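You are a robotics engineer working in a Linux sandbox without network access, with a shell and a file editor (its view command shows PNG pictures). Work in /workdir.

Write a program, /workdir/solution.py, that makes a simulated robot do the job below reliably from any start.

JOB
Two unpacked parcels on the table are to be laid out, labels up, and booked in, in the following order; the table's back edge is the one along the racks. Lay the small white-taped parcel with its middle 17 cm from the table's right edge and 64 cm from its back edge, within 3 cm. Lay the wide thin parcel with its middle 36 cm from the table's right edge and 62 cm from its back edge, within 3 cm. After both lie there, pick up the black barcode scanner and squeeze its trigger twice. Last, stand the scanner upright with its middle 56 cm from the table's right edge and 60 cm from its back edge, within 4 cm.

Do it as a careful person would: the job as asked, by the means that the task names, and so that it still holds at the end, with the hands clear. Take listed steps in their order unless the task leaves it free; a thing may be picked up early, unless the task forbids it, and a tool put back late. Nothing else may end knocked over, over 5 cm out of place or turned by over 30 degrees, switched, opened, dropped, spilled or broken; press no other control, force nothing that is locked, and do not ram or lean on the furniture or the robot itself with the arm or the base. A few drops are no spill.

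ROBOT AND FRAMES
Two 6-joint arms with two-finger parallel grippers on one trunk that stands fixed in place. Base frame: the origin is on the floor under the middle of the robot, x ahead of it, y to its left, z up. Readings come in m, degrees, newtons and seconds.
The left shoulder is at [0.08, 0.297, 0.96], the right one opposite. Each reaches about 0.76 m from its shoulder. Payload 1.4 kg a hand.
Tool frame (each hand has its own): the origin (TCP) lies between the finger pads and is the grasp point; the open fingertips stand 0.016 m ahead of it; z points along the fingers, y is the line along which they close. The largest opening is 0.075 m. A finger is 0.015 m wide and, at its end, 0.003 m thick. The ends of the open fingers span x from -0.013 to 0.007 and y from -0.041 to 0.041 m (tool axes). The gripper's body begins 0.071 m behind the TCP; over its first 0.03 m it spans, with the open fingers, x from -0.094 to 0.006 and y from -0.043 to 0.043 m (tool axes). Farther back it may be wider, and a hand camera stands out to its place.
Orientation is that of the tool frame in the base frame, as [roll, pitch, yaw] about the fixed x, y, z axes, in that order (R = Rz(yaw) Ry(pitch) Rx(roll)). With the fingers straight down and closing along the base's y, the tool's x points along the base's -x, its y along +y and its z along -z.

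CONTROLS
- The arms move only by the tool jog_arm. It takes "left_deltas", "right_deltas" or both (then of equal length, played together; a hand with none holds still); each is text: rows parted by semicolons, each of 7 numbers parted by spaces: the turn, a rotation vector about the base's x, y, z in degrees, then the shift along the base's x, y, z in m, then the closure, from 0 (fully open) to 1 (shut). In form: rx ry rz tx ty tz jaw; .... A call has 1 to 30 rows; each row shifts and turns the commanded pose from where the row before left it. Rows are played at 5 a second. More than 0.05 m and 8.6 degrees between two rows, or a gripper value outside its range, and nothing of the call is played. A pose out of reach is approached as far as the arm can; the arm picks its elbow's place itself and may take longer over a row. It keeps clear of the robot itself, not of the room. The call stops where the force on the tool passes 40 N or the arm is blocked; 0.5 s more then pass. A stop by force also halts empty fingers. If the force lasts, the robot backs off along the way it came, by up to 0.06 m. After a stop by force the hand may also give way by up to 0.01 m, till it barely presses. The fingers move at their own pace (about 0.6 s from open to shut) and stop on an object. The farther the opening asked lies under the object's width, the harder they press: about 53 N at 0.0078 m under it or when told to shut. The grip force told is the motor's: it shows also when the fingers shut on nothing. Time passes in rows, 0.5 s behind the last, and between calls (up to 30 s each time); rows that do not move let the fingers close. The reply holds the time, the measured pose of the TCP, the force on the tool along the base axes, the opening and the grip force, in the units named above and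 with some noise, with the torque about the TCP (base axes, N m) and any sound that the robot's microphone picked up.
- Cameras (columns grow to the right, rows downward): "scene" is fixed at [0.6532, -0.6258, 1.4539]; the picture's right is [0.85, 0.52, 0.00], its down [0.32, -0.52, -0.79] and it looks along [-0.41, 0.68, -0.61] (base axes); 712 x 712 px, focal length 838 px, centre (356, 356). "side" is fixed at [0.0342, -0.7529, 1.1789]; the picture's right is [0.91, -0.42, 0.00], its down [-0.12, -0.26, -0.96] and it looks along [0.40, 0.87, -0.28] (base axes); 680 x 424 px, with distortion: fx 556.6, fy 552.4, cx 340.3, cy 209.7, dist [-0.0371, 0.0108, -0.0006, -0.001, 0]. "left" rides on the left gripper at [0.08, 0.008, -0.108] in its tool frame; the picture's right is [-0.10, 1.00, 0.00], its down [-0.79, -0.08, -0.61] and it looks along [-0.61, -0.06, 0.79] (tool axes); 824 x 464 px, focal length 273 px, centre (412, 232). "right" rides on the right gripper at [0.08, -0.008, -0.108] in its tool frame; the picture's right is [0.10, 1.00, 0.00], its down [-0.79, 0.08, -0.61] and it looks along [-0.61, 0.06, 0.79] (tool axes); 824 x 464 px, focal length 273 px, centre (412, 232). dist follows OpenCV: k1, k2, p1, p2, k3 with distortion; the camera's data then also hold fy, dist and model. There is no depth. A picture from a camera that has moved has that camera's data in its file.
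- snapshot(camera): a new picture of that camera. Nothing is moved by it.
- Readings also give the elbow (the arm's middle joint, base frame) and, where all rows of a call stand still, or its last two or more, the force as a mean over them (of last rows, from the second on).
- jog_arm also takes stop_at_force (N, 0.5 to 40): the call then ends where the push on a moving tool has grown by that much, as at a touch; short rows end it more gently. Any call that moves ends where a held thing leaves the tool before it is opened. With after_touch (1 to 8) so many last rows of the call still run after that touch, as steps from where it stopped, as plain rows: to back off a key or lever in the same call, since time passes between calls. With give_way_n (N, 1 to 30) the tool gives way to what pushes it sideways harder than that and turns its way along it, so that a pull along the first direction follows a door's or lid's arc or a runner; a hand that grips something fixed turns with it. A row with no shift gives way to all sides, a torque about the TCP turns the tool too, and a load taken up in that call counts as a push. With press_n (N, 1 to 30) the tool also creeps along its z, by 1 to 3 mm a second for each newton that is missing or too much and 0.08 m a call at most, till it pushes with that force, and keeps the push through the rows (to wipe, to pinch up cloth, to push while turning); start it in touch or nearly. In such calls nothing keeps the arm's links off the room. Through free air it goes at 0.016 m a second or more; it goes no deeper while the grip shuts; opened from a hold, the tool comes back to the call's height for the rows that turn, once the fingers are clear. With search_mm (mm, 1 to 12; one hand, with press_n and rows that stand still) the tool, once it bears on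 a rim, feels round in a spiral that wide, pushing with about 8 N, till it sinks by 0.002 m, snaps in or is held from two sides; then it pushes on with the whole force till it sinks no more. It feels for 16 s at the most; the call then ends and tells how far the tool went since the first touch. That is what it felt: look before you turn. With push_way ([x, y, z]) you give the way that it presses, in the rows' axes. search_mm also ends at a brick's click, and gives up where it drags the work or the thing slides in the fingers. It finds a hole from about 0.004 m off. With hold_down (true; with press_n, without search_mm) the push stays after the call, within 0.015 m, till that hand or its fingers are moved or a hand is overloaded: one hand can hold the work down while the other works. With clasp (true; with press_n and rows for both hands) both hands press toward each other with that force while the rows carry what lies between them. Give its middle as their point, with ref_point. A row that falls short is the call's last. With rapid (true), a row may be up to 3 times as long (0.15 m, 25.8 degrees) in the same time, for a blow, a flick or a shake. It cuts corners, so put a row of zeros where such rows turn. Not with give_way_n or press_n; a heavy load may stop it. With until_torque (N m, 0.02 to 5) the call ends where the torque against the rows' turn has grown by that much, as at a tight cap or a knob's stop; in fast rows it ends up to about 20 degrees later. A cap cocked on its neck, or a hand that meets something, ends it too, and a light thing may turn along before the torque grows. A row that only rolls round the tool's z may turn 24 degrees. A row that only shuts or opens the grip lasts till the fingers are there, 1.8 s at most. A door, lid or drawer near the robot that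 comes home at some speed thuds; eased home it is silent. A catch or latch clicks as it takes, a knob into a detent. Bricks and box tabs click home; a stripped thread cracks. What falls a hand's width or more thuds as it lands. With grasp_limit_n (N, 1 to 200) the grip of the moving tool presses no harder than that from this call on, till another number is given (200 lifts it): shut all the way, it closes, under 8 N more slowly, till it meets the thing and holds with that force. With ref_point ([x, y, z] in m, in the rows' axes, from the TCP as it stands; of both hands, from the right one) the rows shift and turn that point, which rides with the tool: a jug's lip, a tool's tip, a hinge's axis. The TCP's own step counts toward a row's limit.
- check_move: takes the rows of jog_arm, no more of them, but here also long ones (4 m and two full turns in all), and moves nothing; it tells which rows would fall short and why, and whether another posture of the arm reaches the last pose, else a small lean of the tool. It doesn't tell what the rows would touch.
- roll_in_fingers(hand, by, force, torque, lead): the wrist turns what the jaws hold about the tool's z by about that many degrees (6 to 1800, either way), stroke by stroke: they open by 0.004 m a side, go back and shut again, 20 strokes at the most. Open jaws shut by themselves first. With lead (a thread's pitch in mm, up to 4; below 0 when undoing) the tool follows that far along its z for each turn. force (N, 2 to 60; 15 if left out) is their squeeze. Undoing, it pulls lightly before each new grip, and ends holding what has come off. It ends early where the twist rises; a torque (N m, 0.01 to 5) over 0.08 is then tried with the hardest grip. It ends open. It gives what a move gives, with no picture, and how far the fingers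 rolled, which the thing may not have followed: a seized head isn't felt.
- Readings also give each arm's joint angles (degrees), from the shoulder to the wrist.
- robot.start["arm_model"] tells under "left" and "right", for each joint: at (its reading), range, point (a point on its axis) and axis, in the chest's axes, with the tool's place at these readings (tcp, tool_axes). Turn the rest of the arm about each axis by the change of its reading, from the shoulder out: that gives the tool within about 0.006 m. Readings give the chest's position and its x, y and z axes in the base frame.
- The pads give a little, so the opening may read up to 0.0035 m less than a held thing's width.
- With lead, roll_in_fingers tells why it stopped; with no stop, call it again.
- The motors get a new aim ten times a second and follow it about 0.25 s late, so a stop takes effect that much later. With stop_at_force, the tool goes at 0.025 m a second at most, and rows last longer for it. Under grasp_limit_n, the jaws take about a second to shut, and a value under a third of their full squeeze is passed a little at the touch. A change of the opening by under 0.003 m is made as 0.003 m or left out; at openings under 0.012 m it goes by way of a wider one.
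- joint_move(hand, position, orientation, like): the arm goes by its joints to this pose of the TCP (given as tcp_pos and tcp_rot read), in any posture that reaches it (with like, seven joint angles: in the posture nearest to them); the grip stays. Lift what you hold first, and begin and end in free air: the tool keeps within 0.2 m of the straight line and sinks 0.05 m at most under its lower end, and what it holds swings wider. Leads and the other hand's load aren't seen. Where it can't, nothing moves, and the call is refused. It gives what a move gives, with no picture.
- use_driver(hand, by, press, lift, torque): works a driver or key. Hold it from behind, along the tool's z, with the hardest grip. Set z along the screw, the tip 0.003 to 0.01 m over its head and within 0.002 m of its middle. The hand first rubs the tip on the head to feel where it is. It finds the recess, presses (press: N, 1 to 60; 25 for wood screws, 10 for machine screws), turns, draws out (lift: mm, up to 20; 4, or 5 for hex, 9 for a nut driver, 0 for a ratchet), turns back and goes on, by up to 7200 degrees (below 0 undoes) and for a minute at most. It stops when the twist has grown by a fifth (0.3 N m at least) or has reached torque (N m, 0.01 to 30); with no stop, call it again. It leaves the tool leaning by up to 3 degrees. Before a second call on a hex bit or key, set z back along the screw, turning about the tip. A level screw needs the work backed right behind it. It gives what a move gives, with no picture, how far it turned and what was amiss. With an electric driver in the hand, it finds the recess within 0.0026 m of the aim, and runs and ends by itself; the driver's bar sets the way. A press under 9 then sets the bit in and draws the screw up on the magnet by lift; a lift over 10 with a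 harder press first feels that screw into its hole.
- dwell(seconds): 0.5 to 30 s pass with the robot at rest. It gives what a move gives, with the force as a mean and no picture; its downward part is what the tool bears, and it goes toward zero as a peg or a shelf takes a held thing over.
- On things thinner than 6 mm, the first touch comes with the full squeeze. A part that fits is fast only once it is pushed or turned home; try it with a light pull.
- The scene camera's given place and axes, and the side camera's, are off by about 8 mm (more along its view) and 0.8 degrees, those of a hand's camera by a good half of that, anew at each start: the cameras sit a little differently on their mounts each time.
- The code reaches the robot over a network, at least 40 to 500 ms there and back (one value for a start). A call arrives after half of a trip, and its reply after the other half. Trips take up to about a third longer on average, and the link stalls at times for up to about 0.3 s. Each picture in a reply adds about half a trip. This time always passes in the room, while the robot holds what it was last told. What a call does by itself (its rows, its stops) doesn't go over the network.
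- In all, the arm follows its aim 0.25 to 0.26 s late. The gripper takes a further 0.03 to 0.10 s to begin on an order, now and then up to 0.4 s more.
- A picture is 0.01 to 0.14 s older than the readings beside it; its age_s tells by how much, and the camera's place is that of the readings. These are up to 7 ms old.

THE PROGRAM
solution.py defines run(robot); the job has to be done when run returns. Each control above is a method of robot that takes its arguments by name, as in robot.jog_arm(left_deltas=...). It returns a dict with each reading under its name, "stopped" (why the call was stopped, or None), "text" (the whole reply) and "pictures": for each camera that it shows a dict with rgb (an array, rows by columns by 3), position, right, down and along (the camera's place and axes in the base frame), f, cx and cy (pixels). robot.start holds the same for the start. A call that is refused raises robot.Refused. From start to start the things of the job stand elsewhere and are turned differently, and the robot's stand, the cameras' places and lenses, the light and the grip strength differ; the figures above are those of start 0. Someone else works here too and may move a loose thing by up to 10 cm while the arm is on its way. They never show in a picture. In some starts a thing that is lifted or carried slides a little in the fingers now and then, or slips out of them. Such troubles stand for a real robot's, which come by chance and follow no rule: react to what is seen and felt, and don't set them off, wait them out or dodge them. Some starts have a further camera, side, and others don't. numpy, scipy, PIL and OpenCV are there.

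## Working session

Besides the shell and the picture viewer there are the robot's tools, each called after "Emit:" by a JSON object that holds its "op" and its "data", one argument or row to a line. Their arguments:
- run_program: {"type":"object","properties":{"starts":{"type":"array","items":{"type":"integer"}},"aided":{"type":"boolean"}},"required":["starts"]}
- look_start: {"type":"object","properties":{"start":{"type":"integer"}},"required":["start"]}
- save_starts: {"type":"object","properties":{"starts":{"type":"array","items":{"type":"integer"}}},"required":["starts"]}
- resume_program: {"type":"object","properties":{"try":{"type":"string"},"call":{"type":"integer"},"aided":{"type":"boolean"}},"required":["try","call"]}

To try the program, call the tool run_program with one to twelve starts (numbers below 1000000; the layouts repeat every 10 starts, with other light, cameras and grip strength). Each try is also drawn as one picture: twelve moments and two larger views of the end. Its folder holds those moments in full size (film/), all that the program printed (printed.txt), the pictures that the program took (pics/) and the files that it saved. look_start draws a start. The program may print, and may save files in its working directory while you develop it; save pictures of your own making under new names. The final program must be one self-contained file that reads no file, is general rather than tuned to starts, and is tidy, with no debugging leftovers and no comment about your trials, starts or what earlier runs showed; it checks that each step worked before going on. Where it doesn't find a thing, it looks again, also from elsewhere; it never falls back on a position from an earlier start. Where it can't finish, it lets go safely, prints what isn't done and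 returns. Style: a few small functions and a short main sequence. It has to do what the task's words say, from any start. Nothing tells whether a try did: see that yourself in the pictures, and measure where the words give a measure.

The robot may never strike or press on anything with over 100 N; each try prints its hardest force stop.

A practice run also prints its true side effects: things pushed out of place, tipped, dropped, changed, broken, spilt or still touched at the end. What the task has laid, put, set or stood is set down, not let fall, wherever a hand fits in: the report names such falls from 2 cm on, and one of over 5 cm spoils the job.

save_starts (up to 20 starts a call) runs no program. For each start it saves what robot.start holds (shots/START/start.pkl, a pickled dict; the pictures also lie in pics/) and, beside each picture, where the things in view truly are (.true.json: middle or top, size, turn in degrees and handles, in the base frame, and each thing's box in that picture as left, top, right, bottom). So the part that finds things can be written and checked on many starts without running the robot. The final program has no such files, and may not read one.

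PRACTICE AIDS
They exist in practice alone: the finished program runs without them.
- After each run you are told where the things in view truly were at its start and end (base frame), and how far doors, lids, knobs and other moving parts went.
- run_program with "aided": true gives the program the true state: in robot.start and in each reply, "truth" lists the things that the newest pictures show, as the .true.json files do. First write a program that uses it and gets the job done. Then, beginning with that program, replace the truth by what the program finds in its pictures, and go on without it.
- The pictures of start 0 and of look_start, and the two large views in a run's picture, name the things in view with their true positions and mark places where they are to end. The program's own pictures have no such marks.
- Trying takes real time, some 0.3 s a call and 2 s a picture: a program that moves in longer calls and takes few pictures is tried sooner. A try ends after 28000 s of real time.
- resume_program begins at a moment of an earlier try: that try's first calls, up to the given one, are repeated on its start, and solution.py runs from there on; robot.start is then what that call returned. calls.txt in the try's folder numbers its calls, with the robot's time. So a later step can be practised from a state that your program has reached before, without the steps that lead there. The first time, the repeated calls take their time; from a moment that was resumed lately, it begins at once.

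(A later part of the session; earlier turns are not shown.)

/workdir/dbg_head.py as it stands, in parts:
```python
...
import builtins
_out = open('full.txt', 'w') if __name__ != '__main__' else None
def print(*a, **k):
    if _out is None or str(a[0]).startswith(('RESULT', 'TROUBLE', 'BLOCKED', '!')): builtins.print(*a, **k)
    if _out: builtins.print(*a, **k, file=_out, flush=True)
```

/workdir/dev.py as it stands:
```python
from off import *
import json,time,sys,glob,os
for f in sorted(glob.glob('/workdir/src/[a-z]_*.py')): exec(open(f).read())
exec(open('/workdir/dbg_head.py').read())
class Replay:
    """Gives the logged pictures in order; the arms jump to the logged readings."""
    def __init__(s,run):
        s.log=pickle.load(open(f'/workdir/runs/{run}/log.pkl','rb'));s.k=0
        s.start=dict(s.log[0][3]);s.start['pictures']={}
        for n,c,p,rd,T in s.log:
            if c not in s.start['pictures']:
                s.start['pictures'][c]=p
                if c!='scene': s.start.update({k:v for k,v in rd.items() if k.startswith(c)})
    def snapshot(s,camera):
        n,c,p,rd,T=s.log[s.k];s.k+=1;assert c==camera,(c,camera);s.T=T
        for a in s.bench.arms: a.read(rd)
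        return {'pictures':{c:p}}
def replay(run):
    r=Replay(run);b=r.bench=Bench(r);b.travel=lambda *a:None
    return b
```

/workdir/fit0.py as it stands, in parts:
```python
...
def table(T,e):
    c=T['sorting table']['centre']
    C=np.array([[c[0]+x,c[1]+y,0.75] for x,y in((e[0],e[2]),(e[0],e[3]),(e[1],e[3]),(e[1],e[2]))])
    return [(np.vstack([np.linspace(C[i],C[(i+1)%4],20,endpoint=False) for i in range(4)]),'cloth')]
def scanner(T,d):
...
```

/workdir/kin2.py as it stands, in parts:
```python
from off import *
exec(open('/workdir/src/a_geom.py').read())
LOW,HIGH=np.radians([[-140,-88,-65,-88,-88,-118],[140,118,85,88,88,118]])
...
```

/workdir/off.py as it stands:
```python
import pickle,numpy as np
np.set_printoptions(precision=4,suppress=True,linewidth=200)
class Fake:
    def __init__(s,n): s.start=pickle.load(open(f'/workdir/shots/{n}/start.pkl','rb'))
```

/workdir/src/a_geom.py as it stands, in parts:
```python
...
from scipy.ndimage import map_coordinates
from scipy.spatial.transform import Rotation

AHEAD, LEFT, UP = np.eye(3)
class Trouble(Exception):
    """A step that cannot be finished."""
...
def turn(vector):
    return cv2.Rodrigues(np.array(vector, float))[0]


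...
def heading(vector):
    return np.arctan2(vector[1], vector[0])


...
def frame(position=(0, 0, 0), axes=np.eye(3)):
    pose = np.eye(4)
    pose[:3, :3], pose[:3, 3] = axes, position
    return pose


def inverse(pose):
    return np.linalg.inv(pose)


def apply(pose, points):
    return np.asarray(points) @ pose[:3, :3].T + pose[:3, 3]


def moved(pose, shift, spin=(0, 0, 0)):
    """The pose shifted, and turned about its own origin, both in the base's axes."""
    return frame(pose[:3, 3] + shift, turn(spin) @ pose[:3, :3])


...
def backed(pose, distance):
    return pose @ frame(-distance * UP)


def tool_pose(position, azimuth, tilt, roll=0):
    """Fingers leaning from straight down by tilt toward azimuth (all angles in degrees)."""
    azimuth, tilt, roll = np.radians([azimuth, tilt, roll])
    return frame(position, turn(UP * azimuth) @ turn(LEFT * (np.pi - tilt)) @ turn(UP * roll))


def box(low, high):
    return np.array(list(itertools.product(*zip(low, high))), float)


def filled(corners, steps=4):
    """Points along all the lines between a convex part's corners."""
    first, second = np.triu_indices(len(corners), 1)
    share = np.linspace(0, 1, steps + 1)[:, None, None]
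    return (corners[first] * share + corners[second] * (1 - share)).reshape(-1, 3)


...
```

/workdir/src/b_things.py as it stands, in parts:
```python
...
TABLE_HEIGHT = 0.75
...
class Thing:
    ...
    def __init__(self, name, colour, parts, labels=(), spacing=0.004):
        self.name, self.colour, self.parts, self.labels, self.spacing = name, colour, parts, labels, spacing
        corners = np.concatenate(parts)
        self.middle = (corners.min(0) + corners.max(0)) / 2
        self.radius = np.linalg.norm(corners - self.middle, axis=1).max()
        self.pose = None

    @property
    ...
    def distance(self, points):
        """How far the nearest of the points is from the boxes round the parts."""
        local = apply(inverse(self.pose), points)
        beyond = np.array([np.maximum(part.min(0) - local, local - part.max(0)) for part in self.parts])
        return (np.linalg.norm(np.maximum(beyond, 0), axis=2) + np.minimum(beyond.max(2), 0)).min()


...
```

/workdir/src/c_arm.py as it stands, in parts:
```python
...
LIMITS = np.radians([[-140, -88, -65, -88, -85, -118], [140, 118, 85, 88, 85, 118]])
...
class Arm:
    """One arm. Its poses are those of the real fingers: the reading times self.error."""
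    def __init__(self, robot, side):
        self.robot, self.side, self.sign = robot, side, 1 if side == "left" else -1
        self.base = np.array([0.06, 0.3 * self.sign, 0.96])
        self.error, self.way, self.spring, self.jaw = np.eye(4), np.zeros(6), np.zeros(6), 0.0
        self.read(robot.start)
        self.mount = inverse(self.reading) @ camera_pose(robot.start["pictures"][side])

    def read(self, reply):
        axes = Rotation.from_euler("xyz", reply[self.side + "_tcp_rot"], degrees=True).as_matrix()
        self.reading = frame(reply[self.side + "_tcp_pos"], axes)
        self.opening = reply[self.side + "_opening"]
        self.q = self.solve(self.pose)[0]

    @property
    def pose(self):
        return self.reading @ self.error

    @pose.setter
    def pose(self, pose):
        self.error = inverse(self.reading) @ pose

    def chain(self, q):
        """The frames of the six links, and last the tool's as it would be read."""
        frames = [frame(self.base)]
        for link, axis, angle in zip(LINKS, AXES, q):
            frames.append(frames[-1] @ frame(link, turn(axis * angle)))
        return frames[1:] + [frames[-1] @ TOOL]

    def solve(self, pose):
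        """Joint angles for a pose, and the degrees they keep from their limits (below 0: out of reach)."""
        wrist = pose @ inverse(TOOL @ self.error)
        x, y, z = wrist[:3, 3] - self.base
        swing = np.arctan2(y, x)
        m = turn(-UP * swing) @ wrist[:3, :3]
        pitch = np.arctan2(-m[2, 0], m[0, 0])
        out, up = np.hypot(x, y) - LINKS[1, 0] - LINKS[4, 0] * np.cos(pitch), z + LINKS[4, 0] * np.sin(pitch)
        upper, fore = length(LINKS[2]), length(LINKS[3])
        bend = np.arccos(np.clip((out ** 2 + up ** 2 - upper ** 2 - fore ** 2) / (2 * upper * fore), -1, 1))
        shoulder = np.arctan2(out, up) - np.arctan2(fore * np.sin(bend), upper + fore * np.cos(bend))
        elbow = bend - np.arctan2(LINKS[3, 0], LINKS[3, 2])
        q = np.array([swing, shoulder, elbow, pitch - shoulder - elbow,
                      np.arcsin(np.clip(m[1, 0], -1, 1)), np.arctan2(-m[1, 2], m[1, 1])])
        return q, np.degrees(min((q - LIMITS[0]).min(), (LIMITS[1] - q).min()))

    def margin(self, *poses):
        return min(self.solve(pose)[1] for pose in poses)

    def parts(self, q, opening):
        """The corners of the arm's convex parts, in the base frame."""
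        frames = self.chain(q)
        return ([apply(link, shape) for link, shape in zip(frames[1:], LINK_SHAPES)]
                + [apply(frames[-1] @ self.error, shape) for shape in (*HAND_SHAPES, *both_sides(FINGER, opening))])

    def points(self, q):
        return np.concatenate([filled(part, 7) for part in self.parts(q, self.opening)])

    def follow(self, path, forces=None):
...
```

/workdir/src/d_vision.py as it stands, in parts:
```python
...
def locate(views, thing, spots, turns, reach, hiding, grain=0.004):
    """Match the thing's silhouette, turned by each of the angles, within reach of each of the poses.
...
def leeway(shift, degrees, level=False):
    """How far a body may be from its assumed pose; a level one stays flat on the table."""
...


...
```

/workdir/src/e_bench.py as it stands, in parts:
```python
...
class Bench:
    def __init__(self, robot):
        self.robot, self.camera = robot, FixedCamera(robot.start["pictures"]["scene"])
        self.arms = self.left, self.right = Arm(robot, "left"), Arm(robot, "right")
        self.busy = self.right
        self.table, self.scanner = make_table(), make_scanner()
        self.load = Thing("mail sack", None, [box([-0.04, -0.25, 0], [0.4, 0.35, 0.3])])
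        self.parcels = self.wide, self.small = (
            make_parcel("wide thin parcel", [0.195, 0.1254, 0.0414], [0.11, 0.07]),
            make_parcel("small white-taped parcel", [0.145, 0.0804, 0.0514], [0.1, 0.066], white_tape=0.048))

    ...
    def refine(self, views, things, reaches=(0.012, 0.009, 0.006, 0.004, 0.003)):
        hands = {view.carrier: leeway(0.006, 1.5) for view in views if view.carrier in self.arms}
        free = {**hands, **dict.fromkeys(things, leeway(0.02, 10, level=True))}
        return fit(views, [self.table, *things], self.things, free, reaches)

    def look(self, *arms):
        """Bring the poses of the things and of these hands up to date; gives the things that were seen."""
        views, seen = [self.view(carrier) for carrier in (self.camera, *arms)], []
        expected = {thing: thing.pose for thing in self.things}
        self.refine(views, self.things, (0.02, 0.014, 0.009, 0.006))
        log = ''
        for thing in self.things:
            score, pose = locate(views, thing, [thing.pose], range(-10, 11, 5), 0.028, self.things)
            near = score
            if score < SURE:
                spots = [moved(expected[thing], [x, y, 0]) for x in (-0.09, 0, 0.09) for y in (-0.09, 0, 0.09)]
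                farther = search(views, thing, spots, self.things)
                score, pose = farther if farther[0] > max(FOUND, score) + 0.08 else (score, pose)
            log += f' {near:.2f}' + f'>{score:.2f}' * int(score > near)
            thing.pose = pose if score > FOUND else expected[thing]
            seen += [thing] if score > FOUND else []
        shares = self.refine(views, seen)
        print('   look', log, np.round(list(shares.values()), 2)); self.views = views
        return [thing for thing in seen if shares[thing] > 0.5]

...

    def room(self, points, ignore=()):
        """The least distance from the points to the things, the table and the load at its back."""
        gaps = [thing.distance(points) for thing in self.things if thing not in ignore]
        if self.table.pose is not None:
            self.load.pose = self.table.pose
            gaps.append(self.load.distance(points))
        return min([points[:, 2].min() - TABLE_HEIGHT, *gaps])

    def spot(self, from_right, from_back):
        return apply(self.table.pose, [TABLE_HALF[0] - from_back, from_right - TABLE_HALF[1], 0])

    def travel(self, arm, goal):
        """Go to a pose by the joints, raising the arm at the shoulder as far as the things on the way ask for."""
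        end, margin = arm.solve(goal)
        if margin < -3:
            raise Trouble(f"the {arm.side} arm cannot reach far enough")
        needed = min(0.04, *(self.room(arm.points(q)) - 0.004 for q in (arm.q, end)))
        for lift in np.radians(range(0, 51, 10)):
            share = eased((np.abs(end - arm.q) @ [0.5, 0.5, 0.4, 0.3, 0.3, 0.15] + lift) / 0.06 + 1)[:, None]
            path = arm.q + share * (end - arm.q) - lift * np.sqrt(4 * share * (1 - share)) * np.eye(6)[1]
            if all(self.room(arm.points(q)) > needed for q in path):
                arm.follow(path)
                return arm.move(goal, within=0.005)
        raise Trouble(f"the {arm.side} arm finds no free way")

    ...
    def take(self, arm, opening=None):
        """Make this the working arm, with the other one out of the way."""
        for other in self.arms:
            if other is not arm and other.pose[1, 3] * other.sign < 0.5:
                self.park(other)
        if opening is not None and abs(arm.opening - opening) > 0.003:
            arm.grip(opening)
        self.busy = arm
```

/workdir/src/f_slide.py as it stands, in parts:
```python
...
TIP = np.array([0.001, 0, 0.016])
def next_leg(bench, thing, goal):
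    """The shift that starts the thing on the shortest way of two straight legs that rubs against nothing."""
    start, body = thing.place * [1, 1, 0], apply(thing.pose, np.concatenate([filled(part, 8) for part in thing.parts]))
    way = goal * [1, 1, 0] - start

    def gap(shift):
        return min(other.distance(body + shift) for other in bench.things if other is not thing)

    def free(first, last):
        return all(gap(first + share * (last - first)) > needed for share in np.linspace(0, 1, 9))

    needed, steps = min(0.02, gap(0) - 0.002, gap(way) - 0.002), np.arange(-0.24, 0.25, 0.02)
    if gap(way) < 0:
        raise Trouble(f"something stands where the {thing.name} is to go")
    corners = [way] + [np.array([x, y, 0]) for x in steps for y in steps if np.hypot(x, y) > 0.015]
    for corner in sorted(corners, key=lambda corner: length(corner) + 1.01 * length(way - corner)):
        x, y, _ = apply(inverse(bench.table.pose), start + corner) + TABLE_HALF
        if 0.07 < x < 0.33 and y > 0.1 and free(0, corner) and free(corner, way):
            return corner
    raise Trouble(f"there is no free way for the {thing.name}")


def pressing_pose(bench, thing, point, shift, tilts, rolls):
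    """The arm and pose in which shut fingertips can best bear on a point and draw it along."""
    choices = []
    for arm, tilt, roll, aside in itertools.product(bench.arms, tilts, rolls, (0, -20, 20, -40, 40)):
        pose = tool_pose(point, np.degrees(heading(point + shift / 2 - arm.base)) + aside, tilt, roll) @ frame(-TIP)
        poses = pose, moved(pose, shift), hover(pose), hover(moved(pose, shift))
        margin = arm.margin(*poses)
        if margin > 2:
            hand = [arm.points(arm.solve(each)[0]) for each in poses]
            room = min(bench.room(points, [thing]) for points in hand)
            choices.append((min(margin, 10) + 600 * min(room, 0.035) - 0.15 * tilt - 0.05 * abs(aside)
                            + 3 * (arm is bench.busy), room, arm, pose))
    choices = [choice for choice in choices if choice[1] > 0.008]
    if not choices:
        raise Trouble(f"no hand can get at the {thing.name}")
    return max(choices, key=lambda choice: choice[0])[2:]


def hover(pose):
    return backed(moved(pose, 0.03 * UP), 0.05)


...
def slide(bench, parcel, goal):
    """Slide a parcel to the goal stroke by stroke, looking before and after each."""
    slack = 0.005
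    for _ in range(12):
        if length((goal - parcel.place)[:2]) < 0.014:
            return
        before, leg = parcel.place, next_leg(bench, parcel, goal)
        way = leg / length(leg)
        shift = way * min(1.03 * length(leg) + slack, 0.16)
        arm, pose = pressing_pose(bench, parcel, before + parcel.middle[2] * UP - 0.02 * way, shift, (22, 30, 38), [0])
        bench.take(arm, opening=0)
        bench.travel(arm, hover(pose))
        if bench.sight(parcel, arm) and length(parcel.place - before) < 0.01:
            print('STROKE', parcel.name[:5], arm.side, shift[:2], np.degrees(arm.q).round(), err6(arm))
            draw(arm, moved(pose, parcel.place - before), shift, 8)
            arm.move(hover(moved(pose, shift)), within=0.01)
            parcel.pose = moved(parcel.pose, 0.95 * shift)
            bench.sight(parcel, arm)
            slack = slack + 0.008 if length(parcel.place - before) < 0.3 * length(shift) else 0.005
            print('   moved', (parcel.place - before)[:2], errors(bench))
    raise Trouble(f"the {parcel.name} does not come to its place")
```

```bash
cd /workdir; cat > sim.py <<'E'
from dev import *
LAY=[((.489,.018),(.434,.138),(.449,.277,-79),(.674,.27)),((.403,-.161),(.432,.045),(.452,.193,-173),(.724,.22)),((.485,-.134),(.551,.136),(.634,.361,-72),(.774,.22)),
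((.548,-.072),(.46,.068),(.555,.222,-178),(.774,.22)),((.342,.032),(.45,.159),(.494,.279,95),(.674,.22)),((.456,-.145),(.556,.11),(.518,.32,-171),(.774,.17)),
((.514,-.131),(.486,.039),(.488,.39,20),(.674,.22)),((.472,.011),(.544,.16),(.504,.288,86),(.724,.22)),((.506,-.173),(.43,.091),(.385,.253,48),(.724,.17)),((.369,-.039),(.362,.089),(.448,.437,18),(.674,.22))]
def _follow(self,path,forces=None):
    self.q=path[-1];self.reading=self.chain(self.q)[-1];return True
def _grip(self,opening,*a,**k): self.opening=opening;return True
Arm.follow=_follow;Arm.grip=_grip
def world(n,done=False):
    b=Bench(Fake(n));b.robot.T={};s,w,c,t=LAY[n]
    b.table.pose=frame([*t,.75]);b.small.pose=frame([*s,.75]);b.wide.pose=frame([*w,.75])
    b.scanner.pose=frame([*c[:2],.75],turn(UP*np.radians(c[2]-90)))
    if done: b.small.pose=frame(b.spot(.17,.64));b.wide.pose=frame(b.spot(.36,.62))
    b.look=lambda *a:b.things
    for a in b.arms: a.q=a.solve(tool_pose([0.17,0.55*a.sign,1.02],66*a.sign,8))[0];a.reading=a.chain(a.q)[-1]
    return b
E
cat > t_meet.py <<'E'
from sim import *
def grasp(t): return tool_pose([0.02,0,0.17],0 if t>0 else 180,abs(t))
def pinch(side,phi): return tool_pose([0.013,0.004*side,0.121],90*side,90-phi,180)
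for n in(0,3,5):
  b=world(n,True);L,R=b.arms;b.scanner.pose=None;g=b.spot(.56,.6)
  for t in(20,30,45,-30,-45):
    side=1 if t>0 else -1;out=[]
    for lean in(0,8,16):
      res=[]
      for x,y,yaw,phi in itertools.product(np.arange(-.14,.01,.035),np.arange(-.03,.13,.05),range(-10,60,8),(10,)):
        S=frame(g+[x,y,.065+.12],turn(UP*np.radians(yaw))@turn(-AHEAD*np.radians(lean))@turn(UP*np.pi*(side<0)))@frame(-.12*UP)
        P=S@pinch(side,phi);m=min(L.margin(S@grasp(t)),R.margin(P,backed(P,0.07)))
        res.append((m,x,y,yaw,phi,S,P))
      m,x,y,yaw,phi,S,P=max(res,key=lambda r:r[0]);q=R.solve(P)[0];ql=L.solve(S@grasp(t))[0]
      out.append(f'{lean}: m{m:.0f} {x:.2f},{y:.2f},{yaw} room {b.room(R.points(q)):.3f} {np.degrees(q).round().astype(int)}')
    pl=max(L.margin(frame(g,turn(UP*np.radians(a+180*(t<0))))@grasp(t),backed(frame(g,turn(UP*np.radians(a+180*(t<0))))@grasp(t),0.06)) for a in range(-50,30,10))
    print(n,t,f'place {pl:.0f}',' | '.join(out))
E
python3 t_meet.py
```

```text
(no output)
```

```bash
cd /workdir; python3 - <<'E'
s=open('dbg_head.py').read()
s=s.replace("if __name__ != '__main__' else None","if 'Fake' not in globals() else None")
open('dbg_head.py','w').write(s)
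E
python3 t_meet.py
```

```text
0 20 place 27 0: m-11 -0.14,0.02,38 room 0.082 [ 45  72 -44  28  78 125] | 8: m2 -0.11,-0.03,30 room 0.060 [ 39  62 -32  35  70 116] | 16: m8 -0.11,-0.03,30 room 0.062 [ 39  63 -40  49  63 110]
0 30 place 45 0: m-11 -0.14,0.02,38 room 0.082 [ 45  72 -44  28  78 125] | 8: m2 -0.11,-0.03,30 room 0.060 [ 39  62 -32  35  70 116] | 16: m8 -0.11,-0.03,30 room 0.062 [ 39  63 -40  49  63 110]
0 45 place 63 0: m-11 -0.14,0.02,38 room 0.082 [ 45  72 -44  28  78 125] | 8: m2 -0.11,-0.03,30 room 0.060 [ 39  62 -32  35  70 116] | 16: m8 -0.11,-0.03,30 room 0.062 [ 39  63 -40  49  63 110]
0 -30 place 46 0: m-6 -0.07,-0.03,30 room 0.049 [ 37  63 -27  20  78 124] | 8: m3 -0.14,-0.03,38 room 0.074 [ 41  59 -27  48  72 100] | 16: m7 -0.11,-0.03,30 room 0.080 [ 39  55 -25  41  62 111]
0 -45 place 58 0: m-6 -0.07,-0.03,30 room 0.049 [ 37  63 -27  20  78 124] | 8: m3 -0.14,-0.03,38 room 0.074 [ 41  59 -27  48  72 100] | 16: m7 -0.11,-0.03,30 room 0.080 [ 39  55 -25  41  62 111]
3 20 place -11 0: m-11 -0.14,0.02,30 room 0.086 [ 35  87 -76  55  79 115] | 8: m3 -0.14,-0.03,22 room 0.077 [ 30  63 -34  37  70 115] | 16: m5 -0.14,-0.03,22 room 0.084 [ 31  64 -42  51  63 109]
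3 30 place 19 0: m-11 -0.14,0.02,30 room 0.086 [ 35  87 -76  55  79 115] | 8: m3 -0.14,-0.03,22 room 0.077 [ 30  63 -34  37  70 115] | 16: m5 -0.14,-0.03,22 room 0.084 [ 31  64 -42  51  63 109]
3 45 place 54 0: m-11 -0.14,0.02,30 room 0.086 [ 35  87 -76  55  79 115] | 8: m3 -0.14,-0.03,22 room 0.077 [ 30  63 -34  37  70 115] | 16: m5 -0.14,-0.03,22 room 0.084 [ 31  64 -42  51  63 109]
3 -30 place 38 0: m-7 -0.11,-0.03,22 room 0.065 [ 29  64 -29  20  78 125] | 8: m1 -0.14,-0.03,22 room 0.077 [ 31  56 -20  29  70 117] | 16: m8 -0.14,-0.03,22 room 0.085 [ 31  56 -26  42  63 110]
3 -45 place 68 0: m-7 -0.11,-0.03,22 room 0.065 [ 29  64 -29  20  78 125] | 8: m1 -0.14,-0.03,22 room 0.077 [ 31  56 -20  29  70 117] | 16: m8 -0.14,-0.03,22 room 0.085 [ 31  56 -26  42  63 110]
5 20 place -11 0: m-11 -0.14,0.07,30 room 0.088 [ 35  87 -76  55  79 115] | 8: m3 -0.14,0.02,22 room 0.095 [ 30  63 -34  37  70 115] | 16: m6 -0.11,-0.03,14 room 0.082 [ 24  58 -30  42  62 112]
5 30 place 0 0: m-11 -0.14,0.07,30 room 0.088 [ 35  87 -76  55  79 115] | 8: m3 -0.14,0.02,22 room 0.095 [ 30  63 -34  37  70 115] | 16: m6 -0.11,-0.03,14 room 0.082 [ 24  58 -30  42  62 112]
5 45 place 47 0: m-11 -0.14,0.07,30 room 0.088 [ 35  87 -76  55  79 115] | 8: m3 -0.14,0.02,22 room 0.095 [ 30  63 -34  37  70 115] | 16: m6 -0.11,-0.03,14 room 0.082 [ 24  58 -30  42  62 112]
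5 -30 place 34 0: m1 -0.14,-0.03,22 room 0.067 [ 26  54 -11  27  79 110] | 8: m11 -0.14,-0.03,22 room 0.077 [ 26  54 -17  42  72 102] | 16: m13 -0.14,-0.03,22 room 0.085 [ 26  53 -21  50  64  99]
5 -45 place 62 0: m1 -0.14,-0.03,22 room 0.067 [ 26  54 -11  27  79 110] | 8: m11 -0.14,-0.03,22 room 0.077 [ 26  54 -17  42  72 102] | 16: m13 -0.14,-0.03,22 room 0.085 [ 26  53 -21  50  64  99]
```

```bash
cd /workdir; python3 - <<'E'
s=open('src/a_geom.py').read()
s=s.replace("from scipy.spatial.transform","from scipy.spatial import KDTree\nfrom scipy.spatial.transform")
open('src/a_geom.py','w').write(s)

s=open('src/b_things.py').read()
s=s.replace('''        self.pose = None
''','''        self.points, self.pose = np.concatenate([filled(box(part.min(0), part.max(0)), 7) for part in parts]), None
''')
open('src/b_things.py','w').write(s)

s=open('src/c_arm.py').read()
s=s.replace('''        return q, np.degrees(min((q - LIMITS[0]).min(), (LIMITS[1] - q).min()))''',
'''        stretch = 7 * (upper + fore - 0.002 - np.hypot(out, up))
        return q, np.degrees(min(stretch, (q - LIMITS[0]).min(), (LIMITS[1] - q).min()))''')
s=s.replace('''        self.read(robot.start)
''','''        self.held, self.reading = None, np.eye(4)
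        self.read(robot.start)
''')
s=s.replace('''        self.reading = frame(reply[self.side + "_tcp_pos"], axes)
''','''        before, self.reading = self.reading, frame(reply[self.side + "_tcp_pos"], axes)
        if self.held:
            self.held.pose = self.reading @ inverse(before) @ self.held.pose
''')
s=s.replace('''        return np.concatenate([filled(part, 7) for part in self.parts(q, self.opening)])
''','''        """Points all over the arm and what it holds."""
        points = [filled(part, 7) for part in self.parts(q, self.opening)]
        if self.held:
            points.append(apply(self.chain(q)[-1] @ inverse(self.reading) @ self.held.pose, self.held.points))
        return np.concatenate(points)
''')
open('src/c_arm.py','w').write(s)

s=open('src/e_bench.py').read()
a=s.index('    def room(');b=s.index('    def spot(')
s=s[:a]+'''    def room(self, arm, q, ignore=None):
        """How far the arm at these joint angles keeps from the table, all that stands on it and the other arm."""
        points, other = arm.points(q), self.arms[arm is self.left]
        gaps = [thing.distance(points) for thing in self.things if thing not in (ignore, arm.held)]
        if self.table.pose is not None:
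            self.sack.pose = self.table.pose
            gaps.append(self.sack.distance(points))
        if not other.parked:
            gaps.append(KDTree(other.points(other.q)).query(points, distance_upper_bound=0.1)[0].min())
        return min([points[:, 2].min() - TABLE_HEIGHT, *gaps])

'''+s[b:]
s=s.replace("self.load = Thing","self.sack = Thing").replace("self.room(arm.points(q))","self.room(arm, q)")
s=s.replace("if other is not arm and other.pose[1, 3] * other.sign < 0.5:","if other is not arm and not other.parked:")
s=s.replace('''        free = {**hands, **dict.fromkeys(things, leeway(0.02, 10, level=True))}
''','''        free = {**hands, **{thing: leeway(0.02, 10, level=thing is not self.left.held) for thing in things}}
''')
s=s.replace('''            score, pose = locate(views, thing, [thing.pose], range(-10, 11, 5), 0.028, self.things)
''','''            if thing is self.left.held:
                seen.append(thing)
                continue
            score, pose = locate(views, thing, [thing.pose], range(-10, 11, 5), 0.028, self.things)
''')
open('src/e_bench.py','w').write(s)

s=open('src/c_arm.py').read()
s=s.replace('''    def chain(self''','''    @property
    def parked(self):
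        return self.reading[0, 3] < 0.21 and self.reading[1, 3] * self.sign > 0.5

    def chain(self''')
open('src/c_arm.py','w').write(s)

s=open('src/f_slide.py').read()
a=s.index('def pressing_pose(');b=s.index('def hover(')
s=s[:a]+'''def best_choice(bench, choices, ignore, least=0.01):
    """Of (merit, arm, poses), the arm and poses that do best when joint margins and free room are counted in."""
    ranked = [(merit + min(arm.margin(*poses), 10), arm, poses) for merit, arm, poses in choices if arm.margin(*poses) > 3]
    best = -np.inf, None, None
    for merit, arm, poses in sorted(ranked, key=lambda choice: -choice[0]):
        if merit > best[0]:
            room = min(bench.room(arm, arm.solve(pose)[0], ignore) for pose in poses)
            merit -= 600 * max(0.035 - room, 0)
            best = (merit, arm, poses) if room > least and merit > best[0] else best
    return best[1:]


def strokes(bench, point, shift, tilts, rolls):
    """The ways in which shut fingertips might bear on a point and draw it along."""
    for arm, tilt, roll, aside in itertools.product(bench.arms, tilts, rolls, (0, -20, 20, -40, 40)):
        pose = tool_pose(point, np.degrees(heading(point + shift / 2 - arm.base)) + aside, tilt, roll) @ frame(-TIP)
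        merit = 3 * (arm is bench.busy) - 0.2 * tilt - 0.05 * abs(aside) - 0.03 * abs(roll)
        yield merit, arm, (pose, moved(pose, shift), hover(pose), hover(moved(pose, shift)))


'''+s[b:]
s=s.replace('''        arm, pose = pressing_pose(bench, parcel, before + parcel.middle[2] * UP - 0.02 * way, shift, (22, 30, 38), [0])
        bench.take(arm, opening=0)
''','''        point = before + parcel.middle[2] * UP - 0.02 * way
        arm, poses = best_choice(bench, strokes(bench, point, shift, (22, 30, 38, 46), (0, -45, 45, -90, 90)), parcel)
        if arm is None:
            raise Trouble(f"no hand can get at the {parcel.name}")
        pose = poses[0]
        bench.take(arm, opening=0)
''')
s=s.replace('''start, body = thing.place * [1, 1, 0], apply(thing.pose, np.concatenate([filled(part, 8) for part in thing.parts]))''','''start, body = thing.place * [1, 1, 0], apply(thing.pose, thing.points)''')
open('src/f_slide.py','w').write(s)
E
cat > t_slide.py <<'E'
from sim import *
for n in range(10):
    b=world(n);old=draw
    def print(*a):
        if a[0]=='STROKE': builtins.print('   ',*a[1:-1],f'room {b.room(b.busy,b.busy.q):.3f}')
    t=time.time()
    try: slide(b,b.small,b.spot(.17,.64));slide(b,b.wide,b.spot(.36,.62))
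    except Trouble as e: builtins.print(e)
    builtins.print(n,f'{time.time()-t:.1f}')
E
python3 t_slide.py
```

```text
STROKE small right [-0.0353 -0.1561] [ 40.  45. -27.  50.   4. -56.] [0. 0. 0. 0. 0. 0.]
   moved [-0.0335 -0.1483] 
STROKE small right [-0.0155 -0.0685] [26. 24.  6. 38. -2.  4.] [0. 0. 0. 0. 0. 0.]
   moved [-0.0147 -0.0651] 
STROKE wide  right [ 0.0293 -0.1491] [ 47.  49. -29.  48.  -1.  92.] [0. 0. 0. 0. 0. 0.]
   moved [ 0.0278 -0.1417] 
0 1.0
STROKE small right [ 0.0948 -0.0868] [26.  7. 27. 34. -4.  9.] [0. 0. 0. 0. 0. 0.]
   moved [ 0.0901 -0.0825] 
STROKE wide  right [ 0.0851 -0.1038] [ 48.  42. -20.  49. -11.  28.] [0. 0. 0. 0. 0. 0.]
   moved [ 0.0808 -0.0986] 
1 0.5
STROKE small right [ 0.0605 -0.1157] [25. 27.  2. 40. -3.  8.] [0. 0. 0. 0. 0. 0.]
   moved [ 0.0575 -0.1099] 
STROKE wide  left [ 0.0089 -0.1598] [-15.  31.   0.  29.  -5.   8.] [0. 0. 0. 0. 0. 0.]
   moved [ 0.0085 -0.1518] 
STROKE wide  left [ 0.0024 -0.0423] [-27.  45. -22.  37.  -3. -40.] [0. 0. 0. 0. 0. 0.]
   moved [ 0.0022 -0.0402] 
2 0.8
STROKE small right [-0.0061 -0.1599] [ 29.  45. -27.  50.   4. -54.] [0. 0. 0. 0. 0. 0.]
   moved [-0.0058 -0.1519] 
STROKE small right [-0.0009 -0.0237] [ 11.  35. -11.  44.  -1.   1.] [0. 0. 0. 0. 0. 0.]
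   moved [-0.0009 -0.0225] 
STROKE wide  right [ 0.1033 -0.1222] [ 45.  49. -34.  52.  -3.   9.] [0. 0. 0. 0. 0. 0.]
   moved [ 0.0982 -0.1161] 
3 0.7
STROKE small right [ 0.0546 -0.1504] [53. 25.  4. 39. -4. 10.] [0. 0. 0. 0. 0. 0.]
   moved [ 0.0519 -0.1429] 
STROKE small right [ 0.0508 -0.1398] [34. 13. 21. 35. -5. 12.] [0. 0. 0. 0. 0. 0.]
   moved [ 0.0482 -0.1328] 
STROKE wide  right [ 0.0087 -0.1598] [ 48.  49. -26.  30.  11. -14.] [0. 0. 0. 0. 0. 0.]
   moved [ 0.0083 -0.1518] 
STROKE wide  right [ 0.0036 -0.066 ] [ 40.  41. -18.  46.  -1.   3.] [0. 0. 0. 0. 0. 0.]
   moved [ 0.0034 -0.0627] 
4 1.0
STROKE small right [ 0.0804 -0.1383] [25. 20. 11. 37. -4. 11.] [0. 0. 0. 0. 0. 0.]
   moved [ 0.0764 -0.1314] 
STROKE small right [ 0.0119 -0.0204] [ 5. 29. -1. 41. -1.  1.] [0. 0. 0. 0. 0. 0.]
   moved [ 0.0113 -0.0194] 
STROKE wide  right [ 0.0041 -0.1599] [ 42.  50. -23.  16.  -5.   5.] [0. 0. 0. 0. 0. 0.]
   moved [ 0.0039 -0.1519] 
STROKE wide  right [ 0.0017 -0.0669] [ 30.  45. -23.  38.  -2.   3.] [0. 0. 0. 0. 0. 0.]
   moved [ 0.0016 -0.0635] 
5 0.8
STROKE small right [-0.0774 -0.1185] [ 22.  37. -14.  46.  -2.   5.] [0. 0. 0. 0. 0. 0.]
   moved [-0.0735 -0.1126] 
STROKE wide  right [-0.0265 -0.0986] [ 44.  51. -36.  53.  -3. -38.] [0. 0. 0. 0. 0. 0.]
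   moved [-0.0252 -0.0936] 
6 0.5
STROKE small right [ 0.0123 -0.1595] [ 40.  44. -26.  50.  -3.   8.] [0. 0. 0. 0. 0. 0.]
   moved [ 0.0117 -0.1516] 
STROKE small right [ 0.0084 -0.1095] [24. 27.  1. 40. -3.  7.] [0. 0. 0. 0. 0. 0.]
   moved [ 0.008 -0.104] 
STROKE wide  right [-0.0242 -0.1582] [ 41.  51. -16.   9.  -1.  91.] [0. 0. 0. 0. 0. 0.]
   moved [-0.023  -0.1502] 
STROKE wide  right [-0.0105 -0.0686] [ 32.  53. -39.  54.   0.  44.] [0. 0. 0. 0. 0. 0.]
   moved [-0.01   -0.0651] 
7 1.5
STROKE small right [-0.0155 -0.1275] [19. 30. -4. 42. -3.  8.] [0. 0. 0. 0. 0. 0.]
   moved [-0.0148 -0.1212] 
STROKE wide  right [ 0.0622 -0.1474] [ 46.  45. -25.  48.  -2.  50.] [0. 0. 0. 0. 0. 0.]
   moved [ 0.0591 -0.14  ] 
STROKE wide  right [ 0.025  -0.0592] [ 33.  37. -12.  43.  -2.   4.] [0. 0. 0. 0. 0. 0.]
   moved [ 0.0237 -0.0562] 
8 0.8
STROKE small right [ 0.0538 -0.1507] [ 46.  15.  20.  34.   2. -50.] [0. 0. 0. 0. 0. 0.]
   moved [ 0.0511 -0.1431] 
STROKE small right [ 0.0237 -0.0664] [22. 11. 23. 34. -2.  6.] [0. 0. 0. 0. 0. 0.]
   moved [ 0.0225 -0.063 ] 
STROKE wide  right [ 0.0923 -0.1307] [ 55.  37. -12.  44.  -4.   9.] [0. 0. 0. 0. 0. 0.]
   moved [ 0.0876 -0.1242] 
STROKE wide  right [ 0.0151 -0.0214] [37. 31. -2. 39. -1.  2.] [0. 0. 0. 0. 0. 0.]
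   moved [ 0.0143 -0.0203] 
9 1.1
```

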